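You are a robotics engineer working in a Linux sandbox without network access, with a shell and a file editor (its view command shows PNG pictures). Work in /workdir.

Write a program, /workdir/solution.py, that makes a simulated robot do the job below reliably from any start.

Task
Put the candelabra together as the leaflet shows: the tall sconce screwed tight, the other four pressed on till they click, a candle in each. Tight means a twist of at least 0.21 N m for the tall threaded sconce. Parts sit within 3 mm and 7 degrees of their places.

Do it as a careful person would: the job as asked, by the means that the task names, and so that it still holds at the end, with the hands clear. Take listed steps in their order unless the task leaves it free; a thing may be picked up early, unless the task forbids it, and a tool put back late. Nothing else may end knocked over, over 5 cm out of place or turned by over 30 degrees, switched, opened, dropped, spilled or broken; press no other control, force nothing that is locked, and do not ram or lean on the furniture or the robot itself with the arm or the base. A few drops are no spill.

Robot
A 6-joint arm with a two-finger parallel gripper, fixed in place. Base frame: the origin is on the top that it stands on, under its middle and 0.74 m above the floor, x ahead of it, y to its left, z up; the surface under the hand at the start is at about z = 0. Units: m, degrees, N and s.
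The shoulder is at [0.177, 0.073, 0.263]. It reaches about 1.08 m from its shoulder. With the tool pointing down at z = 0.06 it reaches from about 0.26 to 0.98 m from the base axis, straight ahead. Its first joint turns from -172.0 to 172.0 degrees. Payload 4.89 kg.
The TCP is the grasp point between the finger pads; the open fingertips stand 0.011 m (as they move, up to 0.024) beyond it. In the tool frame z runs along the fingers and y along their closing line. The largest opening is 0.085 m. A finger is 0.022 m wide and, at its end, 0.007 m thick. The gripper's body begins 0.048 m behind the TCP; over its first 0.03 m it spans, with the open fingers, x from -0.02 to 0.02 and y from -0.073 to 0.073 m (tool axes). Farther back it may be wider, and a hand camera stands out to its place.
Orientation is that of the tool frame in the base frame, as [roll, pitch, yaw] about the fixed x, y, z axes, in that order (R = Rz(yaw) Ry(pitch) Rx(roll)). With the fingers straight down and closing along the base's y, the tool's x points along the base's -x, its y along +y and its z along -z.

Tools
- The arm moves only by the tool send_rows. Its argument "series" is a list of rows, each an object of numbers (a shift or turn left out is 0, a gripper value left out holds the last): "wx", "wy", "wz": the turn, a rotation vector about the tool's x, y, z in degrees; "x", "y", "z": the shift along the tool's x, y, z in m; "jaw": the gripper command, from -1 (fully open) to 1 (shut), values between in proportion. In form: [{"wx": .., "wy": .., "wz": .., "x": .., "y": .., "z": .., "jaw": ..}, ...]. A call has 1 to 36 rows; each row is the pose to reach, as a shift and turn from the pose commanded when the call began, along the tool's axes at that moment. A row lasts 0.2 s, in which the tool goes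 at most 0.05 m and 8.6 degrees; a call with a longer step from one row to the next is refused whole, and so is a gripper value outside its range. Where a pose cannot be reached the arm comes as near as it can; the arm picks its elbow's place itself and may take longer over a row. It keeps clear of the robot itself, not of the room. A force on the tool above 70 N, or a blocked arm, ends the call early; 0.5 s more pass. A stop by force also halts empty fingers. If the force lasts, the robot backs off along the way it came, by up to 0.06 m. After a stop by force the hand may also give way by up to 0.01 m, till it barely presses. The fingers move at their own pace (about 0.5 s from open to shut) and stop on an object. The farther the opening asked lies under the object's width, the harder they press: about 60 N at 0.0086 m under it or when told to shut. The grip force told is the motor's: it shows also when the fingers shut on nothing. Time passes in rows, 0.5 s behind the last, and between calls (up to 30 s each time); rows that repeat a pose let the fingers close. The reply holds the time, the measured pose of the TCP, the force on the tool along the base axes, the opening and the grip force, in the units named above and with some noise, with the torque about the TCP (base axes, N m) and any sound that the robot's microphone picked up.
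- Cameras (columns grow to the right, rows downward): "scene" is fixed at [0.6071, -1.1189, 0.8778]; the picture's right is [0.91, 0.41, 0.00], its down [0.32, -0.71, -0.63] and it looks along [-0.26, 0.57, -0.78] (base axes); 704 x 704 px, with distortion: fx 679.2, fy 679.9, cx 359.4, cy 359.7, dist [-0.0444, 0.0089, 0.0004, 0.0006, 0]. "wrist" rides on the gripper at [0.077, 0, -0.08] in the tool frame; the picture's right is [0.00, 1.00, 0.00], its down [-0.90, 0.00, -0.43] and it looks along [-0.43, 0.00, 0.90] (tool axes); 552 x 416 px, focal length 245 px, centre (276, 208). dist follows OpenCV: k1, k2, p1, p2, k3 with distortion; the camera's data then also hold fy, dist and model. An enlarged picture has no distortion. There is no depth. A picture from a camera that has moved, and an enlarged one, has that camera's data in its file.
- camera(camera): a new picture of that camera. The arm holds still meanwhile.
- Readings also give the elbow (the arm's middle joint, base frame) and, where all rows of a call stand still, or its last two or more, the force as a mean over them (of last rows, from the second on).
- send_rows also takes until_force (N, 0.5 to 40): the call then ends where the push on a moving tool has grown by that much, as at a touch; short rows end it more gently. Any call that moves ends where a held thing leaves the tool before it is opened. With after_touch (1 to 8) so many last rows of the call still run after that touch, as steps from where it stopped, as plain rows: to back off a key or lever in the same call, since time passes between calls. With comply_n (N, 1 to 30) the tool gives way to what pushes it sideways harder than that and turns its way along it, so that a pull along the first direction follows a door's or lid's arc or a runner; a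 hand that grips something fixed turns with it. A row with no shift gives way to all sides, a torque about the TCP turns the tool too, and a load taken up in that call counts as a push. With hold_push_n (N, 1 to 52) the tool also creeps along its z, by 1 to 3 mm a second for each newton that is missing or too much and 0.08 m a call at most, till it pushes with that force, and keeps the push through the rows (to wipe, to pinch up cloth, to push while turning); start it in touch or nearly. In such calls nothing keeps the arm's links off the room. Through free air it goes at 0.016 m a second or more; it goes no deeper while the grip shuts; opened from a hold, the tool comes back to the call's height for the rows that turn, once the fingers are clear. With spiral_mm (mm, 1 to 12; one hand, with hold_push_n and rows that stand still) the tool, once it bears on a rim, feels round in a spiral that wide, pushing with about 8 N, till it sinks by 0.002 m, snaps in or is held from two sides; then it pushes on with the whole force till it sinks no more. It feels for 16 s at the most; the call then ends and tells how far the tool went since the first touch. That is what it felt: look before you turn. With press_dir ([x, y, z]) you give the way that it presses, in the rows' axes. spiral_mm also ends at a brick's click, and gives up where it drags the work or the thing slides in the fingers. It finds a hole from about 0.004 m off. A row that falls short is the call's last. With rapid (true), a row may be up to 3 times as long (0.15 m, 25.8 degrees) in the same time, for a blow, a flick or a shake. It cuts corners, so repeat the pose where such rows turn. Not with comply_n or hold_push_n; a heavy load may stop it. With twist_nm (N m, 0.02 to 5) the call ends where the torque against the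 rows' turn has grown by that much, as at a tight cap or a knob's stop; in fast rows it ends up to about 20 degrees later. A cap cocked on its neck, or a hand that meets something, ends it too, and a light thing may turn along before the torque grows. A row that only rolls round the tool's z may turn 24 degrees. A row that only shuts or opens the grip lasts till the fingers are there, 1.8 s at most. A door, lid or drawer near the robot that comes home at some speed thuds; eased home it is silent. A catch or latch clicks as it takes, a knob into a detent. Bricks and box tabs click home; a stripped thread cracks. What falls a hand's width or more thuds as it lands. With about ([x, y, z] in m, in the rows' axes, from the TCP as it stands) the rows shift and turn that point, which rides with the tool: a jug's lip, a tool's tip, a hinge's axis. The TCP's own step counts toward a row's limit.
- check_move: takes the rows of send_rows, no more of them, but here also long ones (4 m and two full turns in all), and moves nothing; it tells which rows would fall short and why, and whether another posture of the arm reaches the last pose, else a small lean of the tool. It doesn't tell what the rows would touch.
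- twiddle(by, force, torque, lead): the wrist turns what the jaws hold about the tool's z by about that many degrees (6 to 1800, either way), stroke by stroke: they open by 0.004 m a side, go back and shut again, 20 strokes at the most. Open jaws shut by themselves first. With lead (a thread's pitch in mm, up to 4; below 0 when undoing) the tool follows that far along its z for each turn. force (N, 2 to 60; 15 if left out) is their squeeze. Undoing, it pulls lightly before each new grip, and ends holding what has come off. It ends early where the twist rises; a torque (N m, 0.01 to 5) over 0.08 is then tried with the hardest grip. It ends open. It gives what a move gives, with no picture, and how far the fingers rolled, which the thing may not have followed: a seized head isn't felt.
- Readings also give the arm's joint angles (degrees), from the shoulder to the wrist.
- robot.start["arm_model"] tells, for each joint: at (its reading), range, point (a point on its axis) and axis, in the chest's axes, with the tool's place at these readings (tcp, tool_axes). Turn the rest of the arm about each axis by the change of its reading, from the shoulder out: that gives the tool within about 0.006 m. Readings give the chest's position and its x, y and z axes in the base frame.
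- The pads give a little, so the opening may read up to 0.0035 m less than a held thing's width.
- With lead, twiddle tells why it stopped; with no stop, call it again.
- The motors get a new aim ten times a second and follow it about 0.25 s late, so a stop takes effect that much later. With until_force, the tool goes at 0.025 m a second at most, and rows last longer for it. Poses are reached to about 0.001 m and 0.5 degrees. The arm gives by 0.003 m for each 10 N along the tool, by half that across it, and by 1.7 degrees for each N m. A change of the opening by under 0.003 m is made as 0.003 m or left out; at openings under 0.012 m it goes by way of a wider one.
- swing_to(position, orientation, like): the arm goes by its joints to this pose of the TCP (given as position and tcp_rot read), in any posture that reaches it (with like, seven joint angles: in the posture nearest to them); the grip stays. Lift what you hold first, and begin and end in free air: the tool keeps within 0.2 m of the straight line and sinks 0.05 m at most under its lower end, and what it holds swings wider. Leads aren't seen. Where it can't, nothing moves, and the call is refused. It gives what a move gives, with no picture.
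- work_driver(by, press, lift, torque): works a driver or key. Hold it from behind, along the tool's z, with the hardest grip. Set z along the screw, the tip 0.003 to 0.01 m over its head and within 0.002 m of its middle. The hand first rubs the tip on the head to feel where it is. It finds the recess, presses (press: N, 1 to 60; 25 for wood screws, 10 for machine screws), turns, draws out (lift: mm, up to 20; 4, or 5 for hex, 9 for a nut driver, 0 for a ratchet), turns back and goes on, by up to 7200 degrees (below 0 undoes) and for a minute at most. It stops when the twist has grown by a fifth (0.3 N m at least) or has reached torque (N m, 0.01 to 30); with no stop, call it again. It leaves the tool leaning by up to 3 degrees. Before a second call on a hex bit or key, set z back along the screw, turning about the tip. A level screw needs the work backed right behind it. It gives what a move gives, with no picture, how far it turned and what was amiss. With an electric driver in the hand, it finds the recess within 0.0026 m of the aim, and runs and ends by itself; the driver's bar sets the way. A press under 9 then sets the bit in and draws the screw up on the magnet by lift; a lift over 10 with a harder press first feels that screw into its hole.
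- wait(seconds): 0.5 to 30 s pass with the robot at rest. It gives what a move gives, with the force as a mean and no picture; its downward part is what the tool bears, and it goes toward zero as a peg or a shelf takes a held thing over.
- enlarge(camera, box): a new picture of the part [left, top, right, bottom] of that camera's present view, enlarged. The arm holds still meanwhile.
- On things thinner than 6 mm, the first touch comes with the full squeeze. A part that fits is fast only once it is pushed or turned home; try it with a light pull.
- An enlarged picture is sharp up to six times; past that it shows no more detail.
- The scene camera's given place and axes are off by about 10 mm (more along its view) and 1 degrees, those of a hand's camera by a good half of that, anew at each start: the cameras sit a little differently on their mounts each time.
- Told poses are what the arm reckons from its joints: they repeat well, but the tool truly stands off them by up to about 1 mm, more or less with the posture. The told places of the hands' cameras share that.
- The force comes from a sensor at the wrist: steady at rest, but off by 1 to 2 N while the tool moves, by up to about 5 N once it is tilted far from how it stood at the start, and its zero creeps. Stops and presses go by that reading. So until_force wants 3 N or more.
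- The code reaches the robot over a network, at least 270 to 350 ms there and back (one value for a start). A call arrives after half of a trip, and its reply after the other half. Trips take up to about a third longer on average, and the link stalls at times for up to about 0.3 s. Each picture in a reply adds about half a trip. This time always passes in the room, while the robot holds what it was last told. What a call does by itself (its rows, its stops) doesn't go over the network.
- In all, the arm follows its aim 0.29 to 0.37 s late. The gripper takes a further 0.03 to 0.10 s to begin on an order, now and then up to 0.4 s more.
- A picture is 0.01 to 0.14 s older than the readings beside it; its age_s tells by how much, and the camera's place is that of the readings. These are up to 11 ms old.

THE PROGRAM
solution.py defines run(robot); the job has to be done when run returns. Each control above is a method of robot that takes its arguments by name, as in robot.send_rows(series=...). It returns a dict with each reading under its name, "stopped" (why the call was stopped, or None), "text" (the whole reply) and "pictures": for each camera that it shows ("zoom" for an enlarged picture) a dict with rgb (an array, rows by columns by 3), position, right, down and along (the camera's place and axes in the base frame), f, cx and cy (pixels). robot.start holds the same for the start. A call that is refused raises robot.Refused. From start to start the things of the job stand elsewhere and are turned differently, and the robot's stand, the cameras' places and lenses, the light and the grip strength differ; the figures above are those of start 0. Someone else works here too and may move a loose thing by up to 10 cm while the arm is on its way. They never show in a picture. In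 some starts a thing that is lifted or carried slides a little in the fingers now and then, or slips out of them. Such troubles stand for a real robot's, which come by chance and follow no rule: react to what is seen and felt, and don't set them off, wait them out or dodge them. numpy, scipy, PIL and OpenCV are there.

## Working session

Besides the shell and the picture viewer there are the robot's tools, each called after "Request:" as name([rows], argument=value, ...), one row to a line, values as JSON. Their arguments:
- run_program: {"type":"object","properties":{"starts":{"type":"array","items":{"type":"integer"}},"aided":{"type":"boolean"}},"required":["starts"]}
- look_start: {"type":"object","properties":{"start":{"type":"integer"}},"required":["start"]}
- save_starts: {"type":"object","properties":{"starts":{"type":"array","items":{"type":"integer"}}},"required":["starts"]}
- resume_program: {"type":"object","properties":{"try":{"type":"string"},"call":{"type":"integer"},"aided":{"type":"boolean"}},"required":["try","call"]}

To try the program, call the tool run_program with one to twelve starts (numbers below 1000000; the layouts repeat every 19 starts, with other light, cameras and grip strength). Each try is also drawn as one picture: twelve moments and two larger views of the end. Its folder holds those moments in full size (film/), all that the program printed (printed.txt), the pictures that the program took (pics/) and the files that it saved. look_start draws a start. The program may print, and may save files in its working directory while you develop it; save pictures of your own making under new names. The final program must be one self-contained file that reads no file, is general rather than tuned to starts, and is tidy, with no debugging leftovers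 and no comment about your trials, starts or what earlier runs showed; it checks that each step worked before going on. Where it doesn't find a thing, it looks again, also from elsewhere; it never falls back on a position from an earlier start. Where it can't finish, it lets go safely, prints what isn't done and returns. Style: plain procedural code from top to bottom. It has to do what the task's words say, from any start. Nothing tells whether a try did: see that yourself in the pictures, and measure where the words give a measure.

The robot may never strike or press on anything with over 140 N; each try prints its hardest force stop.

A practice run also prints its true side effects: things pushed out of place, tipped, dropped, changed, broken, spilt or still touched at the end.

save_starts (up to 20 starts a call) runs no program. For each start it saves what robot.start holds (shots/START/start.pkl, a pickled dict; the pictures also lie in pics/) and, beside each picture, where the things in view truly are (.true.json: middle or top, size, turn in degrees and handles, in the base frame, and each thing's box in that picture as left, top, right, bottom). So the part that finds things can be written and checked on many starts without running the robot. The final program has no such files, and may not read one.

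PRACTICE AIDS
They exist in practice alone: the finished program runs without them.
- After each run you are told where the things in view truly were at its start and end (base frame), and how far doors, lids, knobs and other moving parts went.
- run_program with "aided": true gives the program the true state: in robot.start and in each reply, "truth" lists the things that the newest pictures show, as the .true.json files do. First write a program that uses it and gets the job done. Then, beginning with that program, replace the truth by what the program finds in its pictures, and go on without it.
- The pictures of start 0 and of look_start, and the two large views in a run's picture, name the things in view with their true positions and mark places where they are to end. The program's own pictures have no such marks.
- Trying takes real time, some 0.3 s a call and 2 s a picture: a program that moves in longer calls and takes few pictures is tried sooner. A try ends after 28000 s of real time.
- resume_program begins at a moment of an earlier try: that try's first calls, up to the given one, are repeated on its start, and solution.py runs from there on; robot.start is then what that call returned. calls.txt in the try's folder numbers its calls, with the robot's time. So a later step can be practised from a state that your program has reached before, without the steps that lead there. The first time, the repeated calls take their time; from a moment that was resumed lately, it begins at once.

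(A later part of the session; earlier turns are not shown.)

```bash
cd /workdir && cat src/h_steps.py src/z_dev.py; cat tmp/mk.sh tmp/ed.py
```

```text
# ---------------------------------------------------------------- handling parts

def second_look(job, thing, doubt, scales=(1.5, 0.8, 0.5, 0.3), target=None, radius=None):
    """Fit a thing to a new picture taken from where the hand is."""
    view = photograph(job, middle_of(thing) if target is None else target, radius or thing.kind.mesh.radius + 0.012)
    seen = fit(job, thing, [view], doubt, scales)
    note(job, 'second', seen, [view], ((middle_of(seen) - middle_of(thing)) / MM).round(1))  # dev
    return seen


def grip_part(job, part, plan):
    """Close the fingers on a part, after a last look to see that it is still there."""
    name, part.T = part.kind.name, plan.frame
    set_fingers(job, plan.width + PLAY)
    go_to(job, part.T @ plan.grip @ shift(z=-APPROACH))
    seen = second_look(job, part, (1, 0.5, 0.3, 0.5))
    if seen.match < 0.45 or norm(middle_of(seen) - middle_of(part)) > 4 * MM:
        raise RuntimeError(f'the {name} is not where it was')
    goal = seen.T @ plan.grip
    settle_at(job, goal @ shift(z=-APPROACH))
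    if feel_to(job, goal, 6) and norm((tool_pose(job) - goal)[:3, 3]) > 2 * MM:
        raise RuntimeError(f'the fingers met something on the way to the {name}')
    settle_at(job, goal)
    set_fingers(job, 0)
    if not -3.5 * MM < job.reading['width'] - plan.width < 2 * MM:
        raise RuntimeError(f'the fingers did not close on the {name} as they should')
    job.held, job.grasp, job.held_width = part, inverse(plan.grip), plan.width


def lift(job):
    """Raise the held part by feel, as far as there is room."""
    start = tool_pose(job)
    goals = shift(z=np.array([0.075, 0.05, 0.03])) @ start
    clear = clearance(obstacles(job), goals, job.held_width, held_points(job)) > 2 * MM
    if feel_to(job, goals[np.argmax(clear) if clear.any() else -1], 9):
        raise RuntimeError(f'the {job.held.kind.name} does not come free')


def let_go(job):
    """Open the fingers a little and draw them back."""
    width = job.held_width if job.held else job.reading['width']
    job.held = None
    set_fingers(job, width + PLAY)
    feel_to(job, drawn_in(tool_pose(job) @ shift(z=-APPROACH)), 10)


def measure_grasp(job):
    """See how the held part sits in the fingers, in which it may have slid."""
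    part = job.held
    view = photograph(job, middle_of(part), part.kind.mesh.radius + 0.015)
    held = fit(job, part, [view], (0.4, 1.5, 0.4, 0.4), (1, 0.5, 0.3))
    slid = fit(job, part, [view], (4, 6, 8, 2), (5, 3, 1.5, 0.8, 0.5, 0.3))
    seen = slid if slid.match > held.match + 0.05 else held
    note(job, 'grasp', seen, [view], [held.match.round(2), slid.match.round(2), ((middle_of(seen) - middle_of(part)) / MM).round(1)])  # dev
    part.T, job.grasp = seen.T, inverse(tool_pose(job)) @ seen.T


def set_down(job):
    """Stand the held part on a free flat spot, as nearly upright as the hand can."""
    part = job.held
    for tilt in part.kind.rests:
        place = best_place(job, part, rest_places(job, part, tilt), inverse(job.grasp), job.held_width)
        if place is not None:
            goal = place @ inverse(job.grasp)
            go_to(job, shift(z=0.03) @ goal)
            if not feel_to(job, shift(z=-0.012) @ goal, 4):
                raise RuntimeError(f'there is nothing under the {part.kind.name}')
            if (tool_pose(job) - goal)[2, 3] > 0.02:
                raise RuntimeError(f'something is in the way of the {part.kind.name}')
            part.T = pose((tool_pose(job) - goal)[:3, 3] * [1, 1, 0]) @ place
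            return let_go(job)
    raise RuntimeError(f'there is no place to put the {part.kind.name} down')


def move_to_better_rest(job, part):
    """Move a part that cannot be gripped for fitting to a free spot, turning it towards upright."""
    for tilt in part.kind.rests:
        plan = plan_grip(job, part, rest_places(job, part, tilt))
        if plan:
            grip_part(job, part, plan)
            lift(job)
            return set_down(job)
    raise RuntimeError(f'the {part.kind.name} cannot be gripped where it lies')


def move_foot(job, place):
    """Carry the foot just clear of the table, so that it only slides if the grip is too weak for it."""
    foot = job.foot
    places = Record(poses=place @ turn('z', np.arange(0, 360, 90)), cost=np.zeros(4), rise=0.03, final=False)
    plan = plan_grip(job, foot, places)
    if not plan:
        raise RuntimeError('the foot cannot be gripped where it stands')
    grip_part(job, foot, plan)
    start, goal = tool_pose(job), best_place(job, foot, places, plan.grip, plan.width) @ plan.grip
    height = max(start[2, 3], goal[2, 3]) + 0.022
    first, last = (shift(z=height - T[2, 3]) @ T for T in (start, goal))
    feel_to(job, first, 40)
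    if leg_is_clear(obstacles(job), straight_leg(first, last), plan.width, held_points(job), True):
        feel_to(job, last, 30)
    else:
        travel(job, last)
    feel_to(job, shift(z=goal[2, 3] - 0.012 - tool_pose(job)[2, 3]) @ tool_pose(job), 12)
    let_go(job)


# ---------------------------------------------------------------- the steps of the leaflet

def stand_foot(job):
    """See to it that the foot stands flat with room round it."""
    if not job.foot:
        job.foot = find_part(job, FOOT)
        if not measure_foot(job):
            follow_foot(job)
    for _ in range(4):
        place, stays = foot_place(job)
        note(job, 'place', Record(kind=FOOT, T=place, match=0, sight=0), [], stays)  # dev
        if stays:
            job.foot.T = place
            return job.foot
        move_foot(job, place)
        if not measure_foot(job):
            follow_foot(job)
    raise RuntimeError('the foot does not stand well')


def misfit(seat, part):
    """How far a part is from its seat: sideways, in height and in angle."""
    offset = inverse(seat.on.part.T @ seat.offset) @ part.T
    heading = 0 if part.kind.mesh.round else np.degrees(np.arcsin(min(abs(offset[1, 0]), 1)))
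    return norm(offset[:2, 3]), offset[2, 3], max(tilt_of(offset), heading)


def bring_over(job, seat):
    """Carry the held part to just above its seat, and line it up there by sight."""
    part, parent, depth = job.held, seat.on.part, seat.kind.depth * MM
    place = best_place(job, part, seat_places(seat), inverse(job.grasp), job.held_width)
    if place is None:
        raise RuntimeError(f'the seat of the {part.kind.name} is out of reach')
    offset = inverse(parent.T) @ place
    go_to(job, shift(z=depth + HOVER) @ place @ inverse(job.grasp))
    target, radius = (None, None) if parent.kind.mesh.round else (place[:3, 3], 0.045)
    seen = second_look(job, parent, (1.2, 0.3, 0.2, 0.5 if parent.kind.mesh.round else 2), (2.5, 1.5, 0.8, 0.5, 0.3), target, radius)
    if seen.match < 0.4:
        raise RuntimeError(f'the {parent.kind.name} is not where it was')
    set_pose(job, parent, seen.T)
    measure_grasp(job)
    home = parent.T @ offset @ inverse(job.grasp)
    settle_at(job, shift(z=depth + HOVER) @ home)
    if not feel_to(job, shift(z=depth + 8 * MM) @ home, 4):
        settle_at(job, shift(z=depth + 8 * MM) @ home, 0.3 * MM)


def downward(job):
    return [float(value) for value in -tool_pose(job)[2, :3]]


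def lower_onto(job, seat):
    """Lower the held part until it bears on its seat, feeling round for the hole where it catches."""
    part = job.held
    for attempt in range(5):
        touched = feel_to(job, shift(z=-misfit(seat, part)[1] - 6 * MM) @ tool_pose(job), 4)
        sideways, height, _ = misfit(seat, part)
        note(job, 'lower', Record(kind=part.kind, T=part.T, match=0, sight=0), [], [touched, round(sideways / MM, 1), round(height / MM, 1)])  # dev
        if not touched or sideways > 8 * MM:
            break
        if height < part.kind.slack * MM:
            return
        send(job, [{}] * 4, hold_push_n=8, spiral_mm=3 + attempt // 2, press_dir=downward(job))
    raise RuntimeError(f'the {part.kind.name} does not go onto its seat')


def press_on(job):
    """Press the held sconce ever harder until it clicks; if no click is heard, try it with a light pull."""
    for force in (16, 24, 30, 36, 42, 48, 52):
        send(job, [{}] * 12, hold_push_n=force, comply_n=3, press_dir=downward(job))
        if job.clicked:
            break
    send(job, [{}] * 12, hold_push_n=1, comply_n=2, press_dir=downward(job))
    if not job.clicked and not send(job, [{'z': -k * MM} for k in range(1, 6)], until_force=3)['stopped']:
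        raise RuntimeError('the drip sconce does not click on')


def screw_on(job, seat, grip):
    """Start the held sconce on its thread under a light push, run it down and tighten it."""
    part = job.held
    room = np.degrees(JOINT_HIGH[5] - joints_for(tool_pose(job))[5])
    turned = part.T @ turn('z', -np.arange(8, np.clip(room, 9, 288), 8)) @ inverse(job.grasp)
    send(job, rows_for(tool_pose(job), turned), hold_push_n=4, twist_nm=0.3)
    job.held = None
    set_fingers(job, job.held_width + PLAY)
    settle_at(job, part.T @ grip)
    for _ in range(9):
        if take_reading(job, job.robot.twiddle(by=360, force=30, torque=0.42, lead=1.25))['stopped']:
            break
    set_fingers(job, 0)
    part.T = tool_pose(job) @ inverse(grip)
    if not any(send(job, [{'wz': 0.5 * k} for k in range(1, 31)], twist_nm=0.4)['stopped'] for _ in range(2)):
        raise RuntimeError('the tall sconce does not come tight')


def is_seated(job, seat, part):
    """Whether a look from the hand's place, or failing that a closer one, shows the part in its seat."""
    seen = second_look(job, part, (1.2, 1.5, 1.5, 2))
    for found in (seen.match > 0.5, None):
        if found:
            part.T = seen.T
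        if found or found is None and locate(job, part) and part.kind is seat.kind:
            sideways, height, angle = misfit(seat, part)
            note(job, 'seated', Record(kind=part.kind, T=part.T, match=0, sight=0), [], [round(sideways / MM, 1), round(height / MM, 1), round(angle, 1)])  # dev
            if sideways < 3.5 * MM and abs(height) < 3 * MM and angle < 6:
                return True
    return False


def fit_part(job, seat):
    """Fetch a part for this seat, put it there and make it fast."""
    for _ in range(6):
        part = find_part(job, seat.kind)
        plan = plan_grip(job, part, seat_places(seat))
        if plan:
            break
        move_to_better_rest(job, part)
    else:
        raise RuntimeError(f'the {seat.kind.name} cannot be gripped for fitting')
    sideways, height, angle = misfit(seat, part)
    grip_part(job, part, plan)
    job.clicked = False
    if sideways > 3 * MM or height > seat.kind.slack * MM or angle > 6:
        lift(job)
        bring_over(job, seat)
    lower_onto(job, seat)
    if part.kind is DRIP_SCONCE:
        press_on(job)
    if part.kind is TALL_SCONCE:
        screw_on(job, seat, plan.grip)
    let_go(job)
    part.T = pose(-misfit(seat, part)[1] * UP) @ part.T
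    if not is_seated(job, seat, part):
        raise RuntimeError(f'the {seat.kind.name} does not sit right')
    part.parent = seat.on.part
    return part


def put_down_safely(job):
    """Get the hand empty and clear."""
    if job.held and job.held is not job.foot:
        if not feel_to(job, drawn_in(shift(z=0.075) @ tool_pose(job)), 9):
            look_around(job, tool_pose(job)[:3, 3] * [1, 1, 0])
            measure_grasp(job)
            return set_down(job)
    let_go(job)


def persist(job, step, *details):
    """Do a step; after a mishap empty the hand, look things over and try again."""
    for attempt in range(8):
        try:
            if attempt:
                job.lost_at.append(tool_pose(job)[:3, 3] * [1, 1, 0])
                put_down_safely(job)
                if job.foot:
                    follow_foot(job)
            return step(job, *details)
        except (RuntimeError, job.robot.Refused) as mishap:
            print(f'Trying again: {mishap}.')
    raise RuntimeError('too many mishaps')


def plan_seats():
    """The seats in the leaflet's order: which kind goes where on the part of which other seat."""
    def seat(kind, on, z, x=0, heading=0):
        return Record(kind=kind, on=on, offset=shift(x * MM, 0, z * MM) @ turn('z', heading), part=None)

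    foot = seat(FOOT, None, 0)
    long_arm, short_arm = seat(LONG_ARM, foot, 56), seat(SHORT_ARM, foot, 98, heading=90)
    tall = seat(TALL_SCONCE, foot, 108)
    drips = [seat(DRIP_SCONCE, arm, 10, side * arm.kind.pin) for arm in (short_arm, long_arm) for side in (1, -1)]
    candles = [seat(CANDLE, drip, 12) for drip in drips[::-1]] + [seat(CANDLE, tall, 21)]
    return [foot, long_arm, seat(BEAD, foot, 66), short_arm, tall, *drips, *candles]


def check_candles(job, seats):
    """Look at each candle once more, and mark its seat as empty if it is no longer in it."""
    for seat in seats:
        if seat.kind is CANDLE:
            look_at(job, middle_of(seat.part), 0.08)
            if not is_seated(job, seat, seat.part):
                seat.part.parent, seat.part = None, None


def run(robot):
    job = Record(robot=robot, reading=robot.start, things=[], foot=None, held=None, clicked=False,
                 mount=pose(), balance=1.0, told_offsets=[], lost_at=[], tried_at=[])
    add_thing(job, STAND, pose())
    seats = plan_seats()
    resume(job, seats)  # dev
    try:
        survey(job)
        for _ in range(3):
            for seat in seats:
                if not seat.part:
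                    seat.part = persist(job, fit_part, seat) if seat.on else persist(job, stand_foot)
                    checkpoint(job, seats)  # dev
            persist(job, check_candles, seats)
            if all(seat.part for seat in seats):
                break
    except (RuntimeError, robot.Refused) as mishap:
        print(f'Giving up: {mishap}.')
    try:
        if job.held:
            put_down_safely(job)
        travel(job, drawn_in(shift(z=max(0.4 - tool_pose(job)[2, 3], 0)) @ tool_pose(job)))
    except (RuntimeError, robot.Refused) as mishap:
        print(f'The hand may not be clear: {mishap}.')
    missing = [seat.kind.name for seat in seats if not seat.part]
    print('Not fitted: ' + ', '.join(missing) + '.' if missing else 'The candelabra is put together.')
    finish(job, seats)  # dev


import pickle as _pickle, time as _time
np.set_printoptions(suppress=True, precision=1, linewidth=220)
DEV = Record(calls=0, last='', truth={}, notes=[], log=None, resumed=False)
_NAMES = {'iron candelabra foot': 'foot', 'long cross arm': 'long arm', 'short cross arm': 'short arm', 'short red candle': 'candle',
          'oak spacer bead': 'bead', 'drip sconce': 'drip sconce', 'tall threaded sconce': 'tall sconce', 'blue felt board': 'board'}
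_KINDS = {k.name: k for k in (*PARTS, BOARD, LEAFLET, STAND)}


def _log(text, show=False):
    if DEV.log is None:
        DEV.log = open('trace.txt', 'w')
    DEV.log.write(text + '\n'); DEV.log.flush()
    if show: print(text)


class _Spy:
    def __init__(self, robot):
        self._r = robot
    def __getattr__(self, name):
        value = getattr(self._r, name)
        if name in ('start', 'Refused'): return value
        def call(**kw):
            DEV.calls += 1
            r = value(**kw)
            t = r.get('truth')
            if t is not None: DEV.truth = t['things'] if isinstance(t, dict) else t
            if 'position' in r:
                o = {k: (np.round(v, 2).tolist() if k == 'press_dir' else v) for k, v in kw.items() if k != 'series'}
                rows = kw.get('series') or [{}]
                _log('%4d %6.1f %s n%d %s %s -> p%s r%s f%s t%s w%.1f g%.0f %s %s' % (
                    DEV.calls, r['time_s'], name[:4], len(rows), o or '', ('jaw%.2f' % rows[-1]['jaw']) if 'jaw' in rows[-1] else '', np.array(r['position']) / MM,
                    np.array(r['tcp_rot']), np.array(r.get('mean force', r.get('ft_force'))), r['torque'], r['width'] / MM, r['grasp_force'],
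                    r.get('heard', ''), (r['stopped'] or '')[:70]))
            return r
        return call


def trace(job, *a):
    pass


def note(job, tag, found, views, extra=''):
    c = apply(found.T, found.kind.mesh.middle)[0]
    ts = [t for t in DEV.truth if _NAMES.get(t['name']) == found.kind.name]
    err = ''
    if ts and views:
        t = min(ts, key=lambda t: norm(np.array(t['centre']) - c))
        err = ' err %s ttilt %s tyaw %s' % ((c - t['centre']) / MM, t['tilt'], t['yaw'])
    _log('# %d [%d] %.0fs %s %s at %s tilt %.1f yaw %.1f m%.2f s%.2f %s%s' % (len(DEV.notes), DEV.calls, job.reading['time_s'], tag, found.kind.name, c / MM, tilt_of(found.T),
         np.degrees(np.arctan2(found.T[1, 0], found.T[0, 0])), found.match, found.sight, extra, err))
    DEV.notes.append(dict(tag=tag, kind=found.kind.name, T=found.T, mount=job.mount, balance=job.balance, things=[(t.kind.name, t.T) for t in job.things],
                          held=job.things.index(job.held) if job.held else None, truth=DEV.truth, table=getattr(job, 'table_room', None) if tag == 'survey' else None,
                          views=[dict(png=cv2.imencode('.png', v.rgb)[1], told=v.told, tool=v.hand.T, width=2 * (v.hand.kind.solids[0][1] - 3.7 * MM), f=v.f, centre=v.centre) for v in views]))


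def checkpoint(job, seats):
    n = sum(bool(s.part) for s in seats)
    _log('## checkpoint %d after call %d, %.0f s, cpu %.0f' % (n, DEV.calls, job.reading['time_s'], _time.process_time()))
    ix = lambda t: job.things.index(t) if t in job.things else None
    _pickle.dump(dict(things=[(t.kind.name, t.T, ix(t.parent)) for t in job.things], seats=[ix(s.part) for s in seats], foot=ix(job.foot), calls=DEV.calls,
                      **{k: getattr(job, k) for k in ('mount', 'balance', 'told_offsets', 'lost_at', 'tried_at', 'table_room')}), open('check%d.pkl' % n, 'wb'))


def resume(job, seats):
    job.robot = _Spy(job.robot)
    if RESUME:
        d = _pickle.loads(RESUME)
        job.things = [Record(kind=_KINDS[k], T=np.array(T), parent=None) for k, T, _ in d['things']]
        for t, (_, _, p) in zip(job.things, d['things']): t.parent = None if p is None else job.things[p]
        for s, p in zip(seats, d['seats']): s.part = None if p is None else job.things[p]
        job.foot = job.things[d['foot']]; DEV.calls = d['calls']
        for k in ('mount', 'balance', 'told_offsets', 'lost_at', 'tried_at', 'table_room'): setattr(job, k, d[k])
        globals()['survey'] = lambda job: None


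def finish(job, seats):
    _pickle.dump(DEV.notes, open('notes.pkl', 'wb'))
    print('time %.0f calls %d cpu %.0f' % (job.reading['time_s'], DEV.calls, _time.process_time()))


_run = run
def run(robot):
    try:
        _run(robot)
    except Exception:
        _pickle.dump(DEV.notes, open('notes.pkl', 'wb'))
        raise

RESUME = None
cd /workdir; cat src/[a-z]_*.py > tmp/lib.py; cp tmp/lib.py solution.py
if [ -n "$1" ]; then python3 -c "
import sys; print('RESUME =', repr(open(sys.argv[1],'rb').read()))" $1 >> solution.py; fi
def edit(p,*pairs):
    p='/workdir/src/'+p; s=open(p).read()
    for a,b in pairs:
        assert s.count(a)==1,(p,a,s.count(a))
        s=s.replace(a,b)
    open(p,'w').write(s)
def between(p,a,b,new):
    p='/workdir/src/'+p; s=open(p).read(); i=s.index(a); j=s.index(b,i) if b else len(s)
    open(p,'w').write(s[:i]+new+s[j:])
```

```bash
cd /workdir && cat src/c_vision.py src/d_measure.py src/e_find.py
```

```text
# ---------------------------------------------------------------- pictures

ANY_TILT = (0, -15, 15, -30, 30, -45, 45)


def hand_kind(width):
    solids = finger_solids(width) + BODY_SOLIDS[:1]
    bodies = [cuboid(a, b, z - c, z + c, x, y) for x, y, z, a, b, c, _ in np.array(solids) / MM]
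    return Record(mesh=make_mesh(*bodies), solids=solids)


def make_view(job, picture, target):
    """A wrist picture of a target, with its camera's told pose and the hand as it stood."""
    tool = tool_pose(job)
    told = pose(picture['position'], rotvec_of(np.c_[picture['right'], picture['down'], picture['along']]))
    job.told_offsets.append((told - tool @ CAMERA)[:3, 3])
    told[:3, 3] -= np.median(job.told_offsets, 0)
    return Record(rgb=picture['rgb'], told=told, hand=Record(kind=hand_kind(job.reading['width']), T=tool),
                  target=target, f=picture['f'], centre=np.array([picture['cx'], picture['cy']]) - 0.5,
                  smooth=cv2.GaussianBlur(picture['rgb'].astype(np.float32), (0, 0), 0.9))


def project(view, camera, points):
    local = apply(inverse(camera), points)
    return local[..., :2] / np.maximum(local[..., 2:], 0.005) * view.f + view.centre


def photograph(job, target, radius):
    """An enlarged wrist picture of a ball round the target."""
    lens = job.robot.start['pictures']['wrist']
    height, width = lens['rgb'].shape[:2]
    x, y, z = apply(inverse(tool_pose(job) @ CAMERA @ job.mount), target)[0]
    half = np.array([width / height, 1]) * np.clip(lens['f'] * radius * norm([x, y, z]) / z ** 2, height / 12, height / 2)
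    middle = np.clip([lens['cx'] + lens['f'] * x / z, lens['cy'] + lens['f'] * y / z], half, [width, height] - half)
    reply = job.robot.enlarge(camera='wrist', box=[int(round(edge)) for edge in (*(middle - half), *(middle + half))])
    return make_view(job, reply['pictures']['zoom'], target)


def blocked_sight(job, poses, target, margin):
    """A cost for each tool pose at which a thing or the arm comes near the line from camera to target."""
    others = [thing for thing in obstacles(job)
              if thing.kind in (STAND, LEAFLET) or distance_to([thing], target[None])[0] > 8 * MM]
    line = target + ((poses @ CAMERA)[:, None, :3, 3] - target) * np.linspace(0.1, 0.9, 30)[:, None]
    upper_arm = apply(arm_frames(np.nan_to_num(joints_for(poses)))[0], np.linspace([0, 0.138, 0], [0, 0.138, UPPER_ARM], 8))
    gap = np.minimum(distance_to(others, line), norm(line[:, :, None] - upper_arm[:, None]).min(2) - 0.07)
    return 150 * np.maximum(0, margin - gap.min(1))


def look_at(job, target, radius, distance=None, unlike=(), tilts=ANY_TILT):
    """Bring the camera to where it sees a ball round the target, from another side than the given views."""
    distance = distance or max(0.19, radius / 0.36)
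    off_axis = np.clip(np.radians(30) - np.arctan(radius / distance), np.radians(16), np.radians(20))
    aim = CAMERA[:3, 3] + distance * np.array([-np.sin(off_axis), 0, np.cos(off_axis)])
    yaw, tilt, extra = grid(np.arange(0, 360, 20), tilts, (0, 0.05, 0.12))
    poses = pose(target) @ turn('z', yaw) @ turn('y', 180 + tilt) @ pose(-aim) @ shift(z=-extra)
    eyes, q = (poses @ CAMERA)[:, :3, 3], joints_for(poses)
    cost = np.abs(q - joints_for(tool_pose(job))) @ JOINT_WEIGHTS + np.abs(tilt) / 20 + 20 * extra
    for view in unlike:
        cost += np.maximum(0, 32 - angle_between(eyes - target, view.told[:3, 3] - target)) / 4
    cost += blocked_sight(job, poses, target, min(radius, 0.03))
    cost[~in_reach(q)] = np.inf
    order = np.argsort(cost)[:np.isfinite(cost).sum()]
    for batch in np.array_split(order, len(order) // 20 + 1):
        clear = clearance(obstacles(job), poses[batch], job.reading['width'], held_points(job)) > 0.022
        for k in batch[clear][:3]:
            if travel(job, poses[k]):
                return photograph(job, target, radius)
    return None


# ---------------------------------------------------------------- measuring

def hidden(mesh, eye, points):
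    """Which points the mesh hides from the eye, all in the mesh's frame."""
    rays, centre = points - eye, mesh.middle - eye
    near = norm(np.cross(rays, centre)) < mesh.radius * norm(rays)
    if near.any():
        quads = mesh.quads - eye
        offset = dot(quads[:, 0], mesh.normals)
        front, rays = offset < 0, rays[near]
        hit = (rays @ mesh.normals[front].T) * (1 - 0.6 * MM / norm(rays))[:, None] < offset[front]
        for k in range(4):
            hit &= rays @ np.cross(quads[front, k], quads[front, (k + 1) % 4]).T <= 1e-12
        near[near] = hit.any(1)
    return near


def in_picture(view, pixels, border=0):
    return ((pixels > border) & (pixels < np.array(view.rgb.shape[1::-1]) - 1 - border)).all(-1)


def outline(view, camera, mesh, T, blockers):
    """Points on a mesh's edges in sight, their pixels, the edges' directions, and the share in sight."""
    eye = camera[:3, 3]
    local_eye = apply(inverse(T), eye)[0]
    front = (dot(local_eye - mesh.quads[:, 0], mesh.normals) > 0)[mesh.faces]
    ends = apply(T, mesh.ends[(front[:, 0] != front[:, 1]) | (front[:, 0] & mesh.sharp)])
    steps = np.diff(project(view, camera, ends), axis=1)[:, 0]
    run = np.r_[0, np.cumsum(norm(steps) + 1e-9)]
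    at = np.interp(np.arange(0.5, run[-1], max(4, run[-1] / 1000)), run, np.arange(len(run)))
    k = at.astype(int)
    points = ends[k, 0] + (at - k)[:, None] * (ends[k, 1] - ends[k, 0])
    pixels = project(view, camera, points)
    own = ~hidden(mesh, local_eye, apply(inverse(T), points))
    seen = own & in_picture(view, pixels, 4)
    for other in [view.hand, *blockers]:
        into = inverse(other.T)
        seen[seen] = ~hidden(other.kind.mesh, apply(into, eye)[0], apply(into, points[seen]))
    along = steps[k[seen]]
    return points[seen], pixels[seen], along / norm(along)[:, None], seen.sum() / max(own.sum(), 1)


def edges_across(view, pixels, along, reach):
    """Where the picture has edges on lines across an outline, and how distinct they are."""
    across, t = along[:, ::-1] * [1, -1], np.arange(-reach - 2, reach + 3.0)
    profile = 0
    for side in (-2, 0, 2):
        at = ((pixels + side * along)[:, None] + t[:, None] * across[:, None]).astype(np.float32)
        profile += cv2.remap(view.smooth, at, None, cv2.INTER_LINEAR, borderMode=cv2.BORDER_REPLICATE) / 3
    slope = norm((profile[:, 2:] - profile[:, :-2]) / (profile.mean(1, keepdims=True) + 25))
    left, middle, right = slope[:, :-2], slope[:, 1:-1], slope[:, 2:]
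    peak = (middle > left) & (middle >= right)
    offsets = t[2:-2] + peak * 0.5 * (left - right) / np.minimum(left - 2 * middle + right, -1e-9)
    return across, offsets, peak * middle ** 2 / (middle ** 2 + 0.1 ** 2)


def fit(job, thing, views, doubt, scales=(2, 1, 0.5, 0.3), others=None, mount_doubt=1e-9):
    """Fit a thing's pose (and perhaps the camera's mount) to the edges in the views.

    The doubt is the spread of the present pose: sideways and in height (mm), in tilt and in heading
    (degrees). Edges are sought at each of the scales (mm) in turn. The answer holds the new pose, the
    share of its outline that lies on edges, and the share that is in sight.
    """
    others = [other for other in job.things if other is not thing] if others is None else others
    spread = np.repeat([*np.multiply(doubt[:2], MM), *np.radians(doubt[2:]), mount_doubt, 2 * mount_doubt],
                       [2, 1, 2, 1, 3, 3])
    middle, state = middle_of(thing), np.zeros(12)
    T, mount, match, sight = thing.T, job.mount, [[0.0]], []
    for scale in scales:
        terms, sight = [], []
        for view in views:
            camera = view.told @ mount
            points, pixels, along, share = outline(view, camera, thing.kind.mesh, T, others)
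            sight.append(share)
            if len(points) < 8:
                continue
            seen, lever = apply(inverse(camera), points), points - middle - state[:3]
            zoom = view.f / seen[:, 2:]
            reach = int(np.clip(3 * scale * MM * np.median(zoom), 4, 60))
            across, offsets, strength = edges_across(view, pixels, along, reach)
            pull = np.c_[across, -dot(across, seen[:, :2]) / seen[:, 2]] * zoom
            push = pull @ camera[:3, :3].T
            slopes = np.c_[push, np.cross(lever, push), -pull, -np.cross(seen, pull)]
            terms.append((slopes, offsets + (slopes @ state)[:, None], strength, np.maximum(scale * MM * zoom, 0.8)))
        for _ in range(5 if terms else 0):
            normal, wanted, match = np.diag(spread ** -2.0), np.zeros(12), []
            for slopes, offsets, strength, width in terms:
                odds = strength * np.exp(-0.5 * ((offsets - (slopes @ state)[:, None]) / width) ** 2)
                weight = 0.1 / (odds.sum(1) + 0.15) / width[:, 0] ** 2
                normal += slopes.T @ (slopes * (weight * odds.sum(1))[:, None])
                wanted += slopes.T @ (weight * dot(odds, offsets))
                match.append(odds.max(1))
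            state = np.linalg.solve(normal, wanted)
        T = pose(middle + state[:3], state[3:6]) @ pose(-middle) @ thing.T
        mount = job.mount @ pose(state[6:9], state[9:])
    return Record(kind=thing.kind, T=T, mount=mount, match=np.concatenate(match).mean(), sight=np.mean(sight))


# ---------------------------------------------------------------- finding

FELT = np.array([120.0, 136.0, 153.0])


def colour_masks(job, view):
    """Which pixels show which material, once the picture is balanced on the felt."""
    rgb = view.smooth * job.balance
    red, yellow = np.moveaxis(-np.diff(np.log(rgb + 4)), 2, 0)
    grey, light = (np.abs(red - 0.045) < 0.1) & (np.abs(yellow - 0.055) < 0.115), rgb.max(2) > 140
    brass = (red > -0.06) & (yellow > 1.5 * red + 0.22)
    wax = (red > 0.55) & (yellow < red - 0.3)
    timber = ~brass & ~wax & (yellow > 0.2) & (yellow > 0.9 * red)
    felt, oak = (red < -0.055) & (yellow < -0.04), timber & (red > 0.275)
    return {'felt': felt, 'iron': grey & ~light, 'paper': grey & light, 'brass': brass, 'wax': wax, 'oak': oak,
            'bare': felt | timber & ~oak}


def cast(eye, points, height):
    """Where the lines from the eye through the points meet a level plane."""
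    rays = points - eye
    return eye + rays * (height - eye[2]) / np.minimum(rays[..., 2:], -1e-6)


def paint(shape, outlines):
    canvas = np.zeros(shape, np.uint8)
    for pixels in outlines:
        cv2.fillConvexPoly(canvas, cv2.convexHull(np.int32(8 * np.clip(pixels, -20000, 20000))), 1, cv2.LINE_8, 3)
    return canvas


def silhouette(job, view, thing, skipped=0):
    camera = view.told @ job.mount
    bands = [apply(thing.T, band) for band in thing.kind.mesh.bands[skipped:]]
    return paint(view.rgb.shape[:2], [project(view, camera, band) for band in bands
                                      if ((band - camera[:3, 3]) @ camera[:3, 2] > 0.01).any()])


def covered(job, view, colour, besides=None):
    """The pixels taken up by the hand and the known things, save flats on which this colour stands out."""
    flats = {BOARD: 3 if colour in ('oak', 'brass') else 6, FOOT: 0 if colour == 'iron' else 4}
    return np.max([silhouette(job, view, thing, flats.get(thing.kind, 0))
                   for thing in [view.hand, *job.things] if thing is not besides], 0)


def top_under(job, points):
    """The height of the table, the felt or the rack under the points."""
    height = np.zeros(points.shape[:-1])
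    for board in things_of(job, BOARD):
        local = (points - board.T[:3, 3]) @ board.T[:3, :3]
        for solid in BOARD.solids[:2]:
            height = np.where((np.abs(local - solid[:3]) < solid[3:6])[..., :2].all(-1), solid[2] + solid[5], height)
    return height


def rest_poses(kind, tilt, headings):
    """Poses of a kind at rest on a level top, its middle over the origin."""
    T = turn('y', tilt) @ pose(-kind.mesh.middle)
    return turn('z', headings) @ shift(z=-apply(T, kind.mesh.corners)[:, 2].min()) @ T


def guesses(job, view, kind, evidence, near):
    """For each way to rest, the pose near a point's line of sight whose outline best takes in the evidence.

    Poses that have a heading come twice, since the outline may be much the same turned end for end.
    """
    camera = view.told @ job.mount
    eye, mesh = camera[:3, 3], kind.mesh
    cell = max(1.2 * MM, mesh.radius / 50)
    half = int(1.5 * mesh.radius / cell) + 4
    wide = half + int(mesh.radius / cell)
    x, y = np.meshgrid(*[np.arange(-wide, wide + 1) * cell] * 2)
    best = []
    for tilt in kind.rests:
        step = 360 if mesh.round and tilt % 180 == 0 else min(15, np.degrees(0.012 / mesh.radius))
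        headings = np.arange(0, 360, step)
        rests = rest_poses(kind, tilt, headings)
        rise = apply(rests[0], mesh.middle)[0, 2]
        centre = cast(eye, near, rise + top_under(job, cast(eye, near, rise)))
        pixels = project(view, camera, centre + np.dstack([x, y, 0 * x])).astype(np.float32)
        chart = cv2.remap(evidence, pixels, None, cv2.INTER_LINEAR)
        found = []
        for T in pose(centre - rise * UP) @ rests:
            shadows = [(cast(eye, apply(T, band), centre[2]) - centre)[:, :2] / cell + half for band in mesh.bands]
            inside = paint((2 * half + 1,) * 2, shadows)
            around = cv2.dilate(inside, np.ones((7, 7), np.uint8)) - inside
            scores = (cv2.matchTemplate(chart, np.float32(inside / inside.sum()), cv2.TM_CCORR)
                      - cv2.matchTemplate(np.maximum(chart, 0), np.float32(around / around.sum()), cv2.TM_CCORR))
            _, score, _, cells = cv2.minMaxLoc(scores)
            moved = centre + np.r_[(np.array(cells) + half - wide) * cell, 0]
            moved = cast(eye, moved, rise + top_under(job, moved))
            found.append(Record(kind=kind, T=pose(moved - centre) @ T, score=score))
        scores = np.array([guess.score for guess in found])
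        about = np.cos(np.radians(headings - headings[scores.argmax()])) < 0
        best += [found[k] for k in {scores.argmax(), np.where(about, scores, scores - 9).argmax()}]
    return best


def identify(job, views, masks, kinds, near, unknown, others):
    """The thing of one of these kinds that best explains the views near a point, or None."""
    evidence = np.select([unknown > 0, masks[kinds[0].colour], masks['bare']], [0, 1, -1]).astype(np.float32)
    found = [guess for kind in kinds for guess in guesses(job, views[-1], kind, evidence, near)]
    top, fits = max(guess.score for guess in found), []
    for guess in found:
        if guess.score > max(0.3, top - 0.2):
            size = max(1, guess.kind.mesh.radius / 0.08)
            doubt = (4 * size, 3, 6, 8) if guess.kind in PARTS else (30, 1, 0.1, 3)
            fits.append(fit(job, guess, views, doubt, size * np.array([3, 1.5, 0.8, 0.5]), others))
            fits[-1].score = guess.score
    best = max(fits, key=lambda found: found.match + found.score, default=None)
    return best if best and best.match > 0.42 else None


def in_work_area(job, point):
    return norm((point - SHOULDER)[:2]) < 1.25 and all(norm((point - board.T[:3, 3])[:2]) < 0.75
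                                                       for board in things_of(job, BOARD))


def discover(job, view, masks, kinds):
    """Add the things of these kinds, all of one colour, that the view shows anew; tell where it only glimpses some."""
    camera, colour = view.told @ job.mount, kinds[0].colour
    per_metre = view.f * -camera[2, 2] / camera[2, 3]
    margin = cv2.getStructuringElement(cv2.MORPH_ELLIPSE, (2 * int(0.003 * per_metre) + 3,) * 2)
    unknown = cv2.dilate(covered(job, view, colour), margin)
    left = np.uint8(masks[colour]) & (1 - unknown)
    blobs, glimpses = cv2.connectedComponents(left)[1], []
    cut = np.isin(blobs, np.r_[blobs[0], blobs[-1], blobs[:, 0], blobs[:, -1]])
    for _ in range(12):
        _, depth, _, seed = cv2.minMaxLoc(cv2.distanceTransform(np.pad(left, 1), cv2.DIST_L2, 3)[1:-1, 1:-1])
        if depth < 0.003 * per_metre:
            break
        near = apply(camera, np.r_[(seed - view.centre) / view.f, 1])[0]
        found = in_work_area(job, cast(camera[:3, 3], near, 0)) and identify(job, [view], masks, kinds, near, unknown, job.things)
        if found:
            unknown |= cv2.dilate(silhouette(job, view, found), margin)
            whole = not cut[seed[::-1]] or found.kind is BOARD or norm(middle_of(found) - view.target) < 0.07
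            if not whole or found.sight < 0.55:
                glimpses.append(middle_of(found))
            elif all(norm(middle_of(thing) - middle_of(found)) > 0.018 for thing in job.things if thing.kind in kinds):
                add_thing(job, found.kind, found.T)
        left &= 1 - unknown
        cv2.circle(left, seed, int(2 * depth + 0.01 * per_metre), 0, -1)
    return glimpses
```

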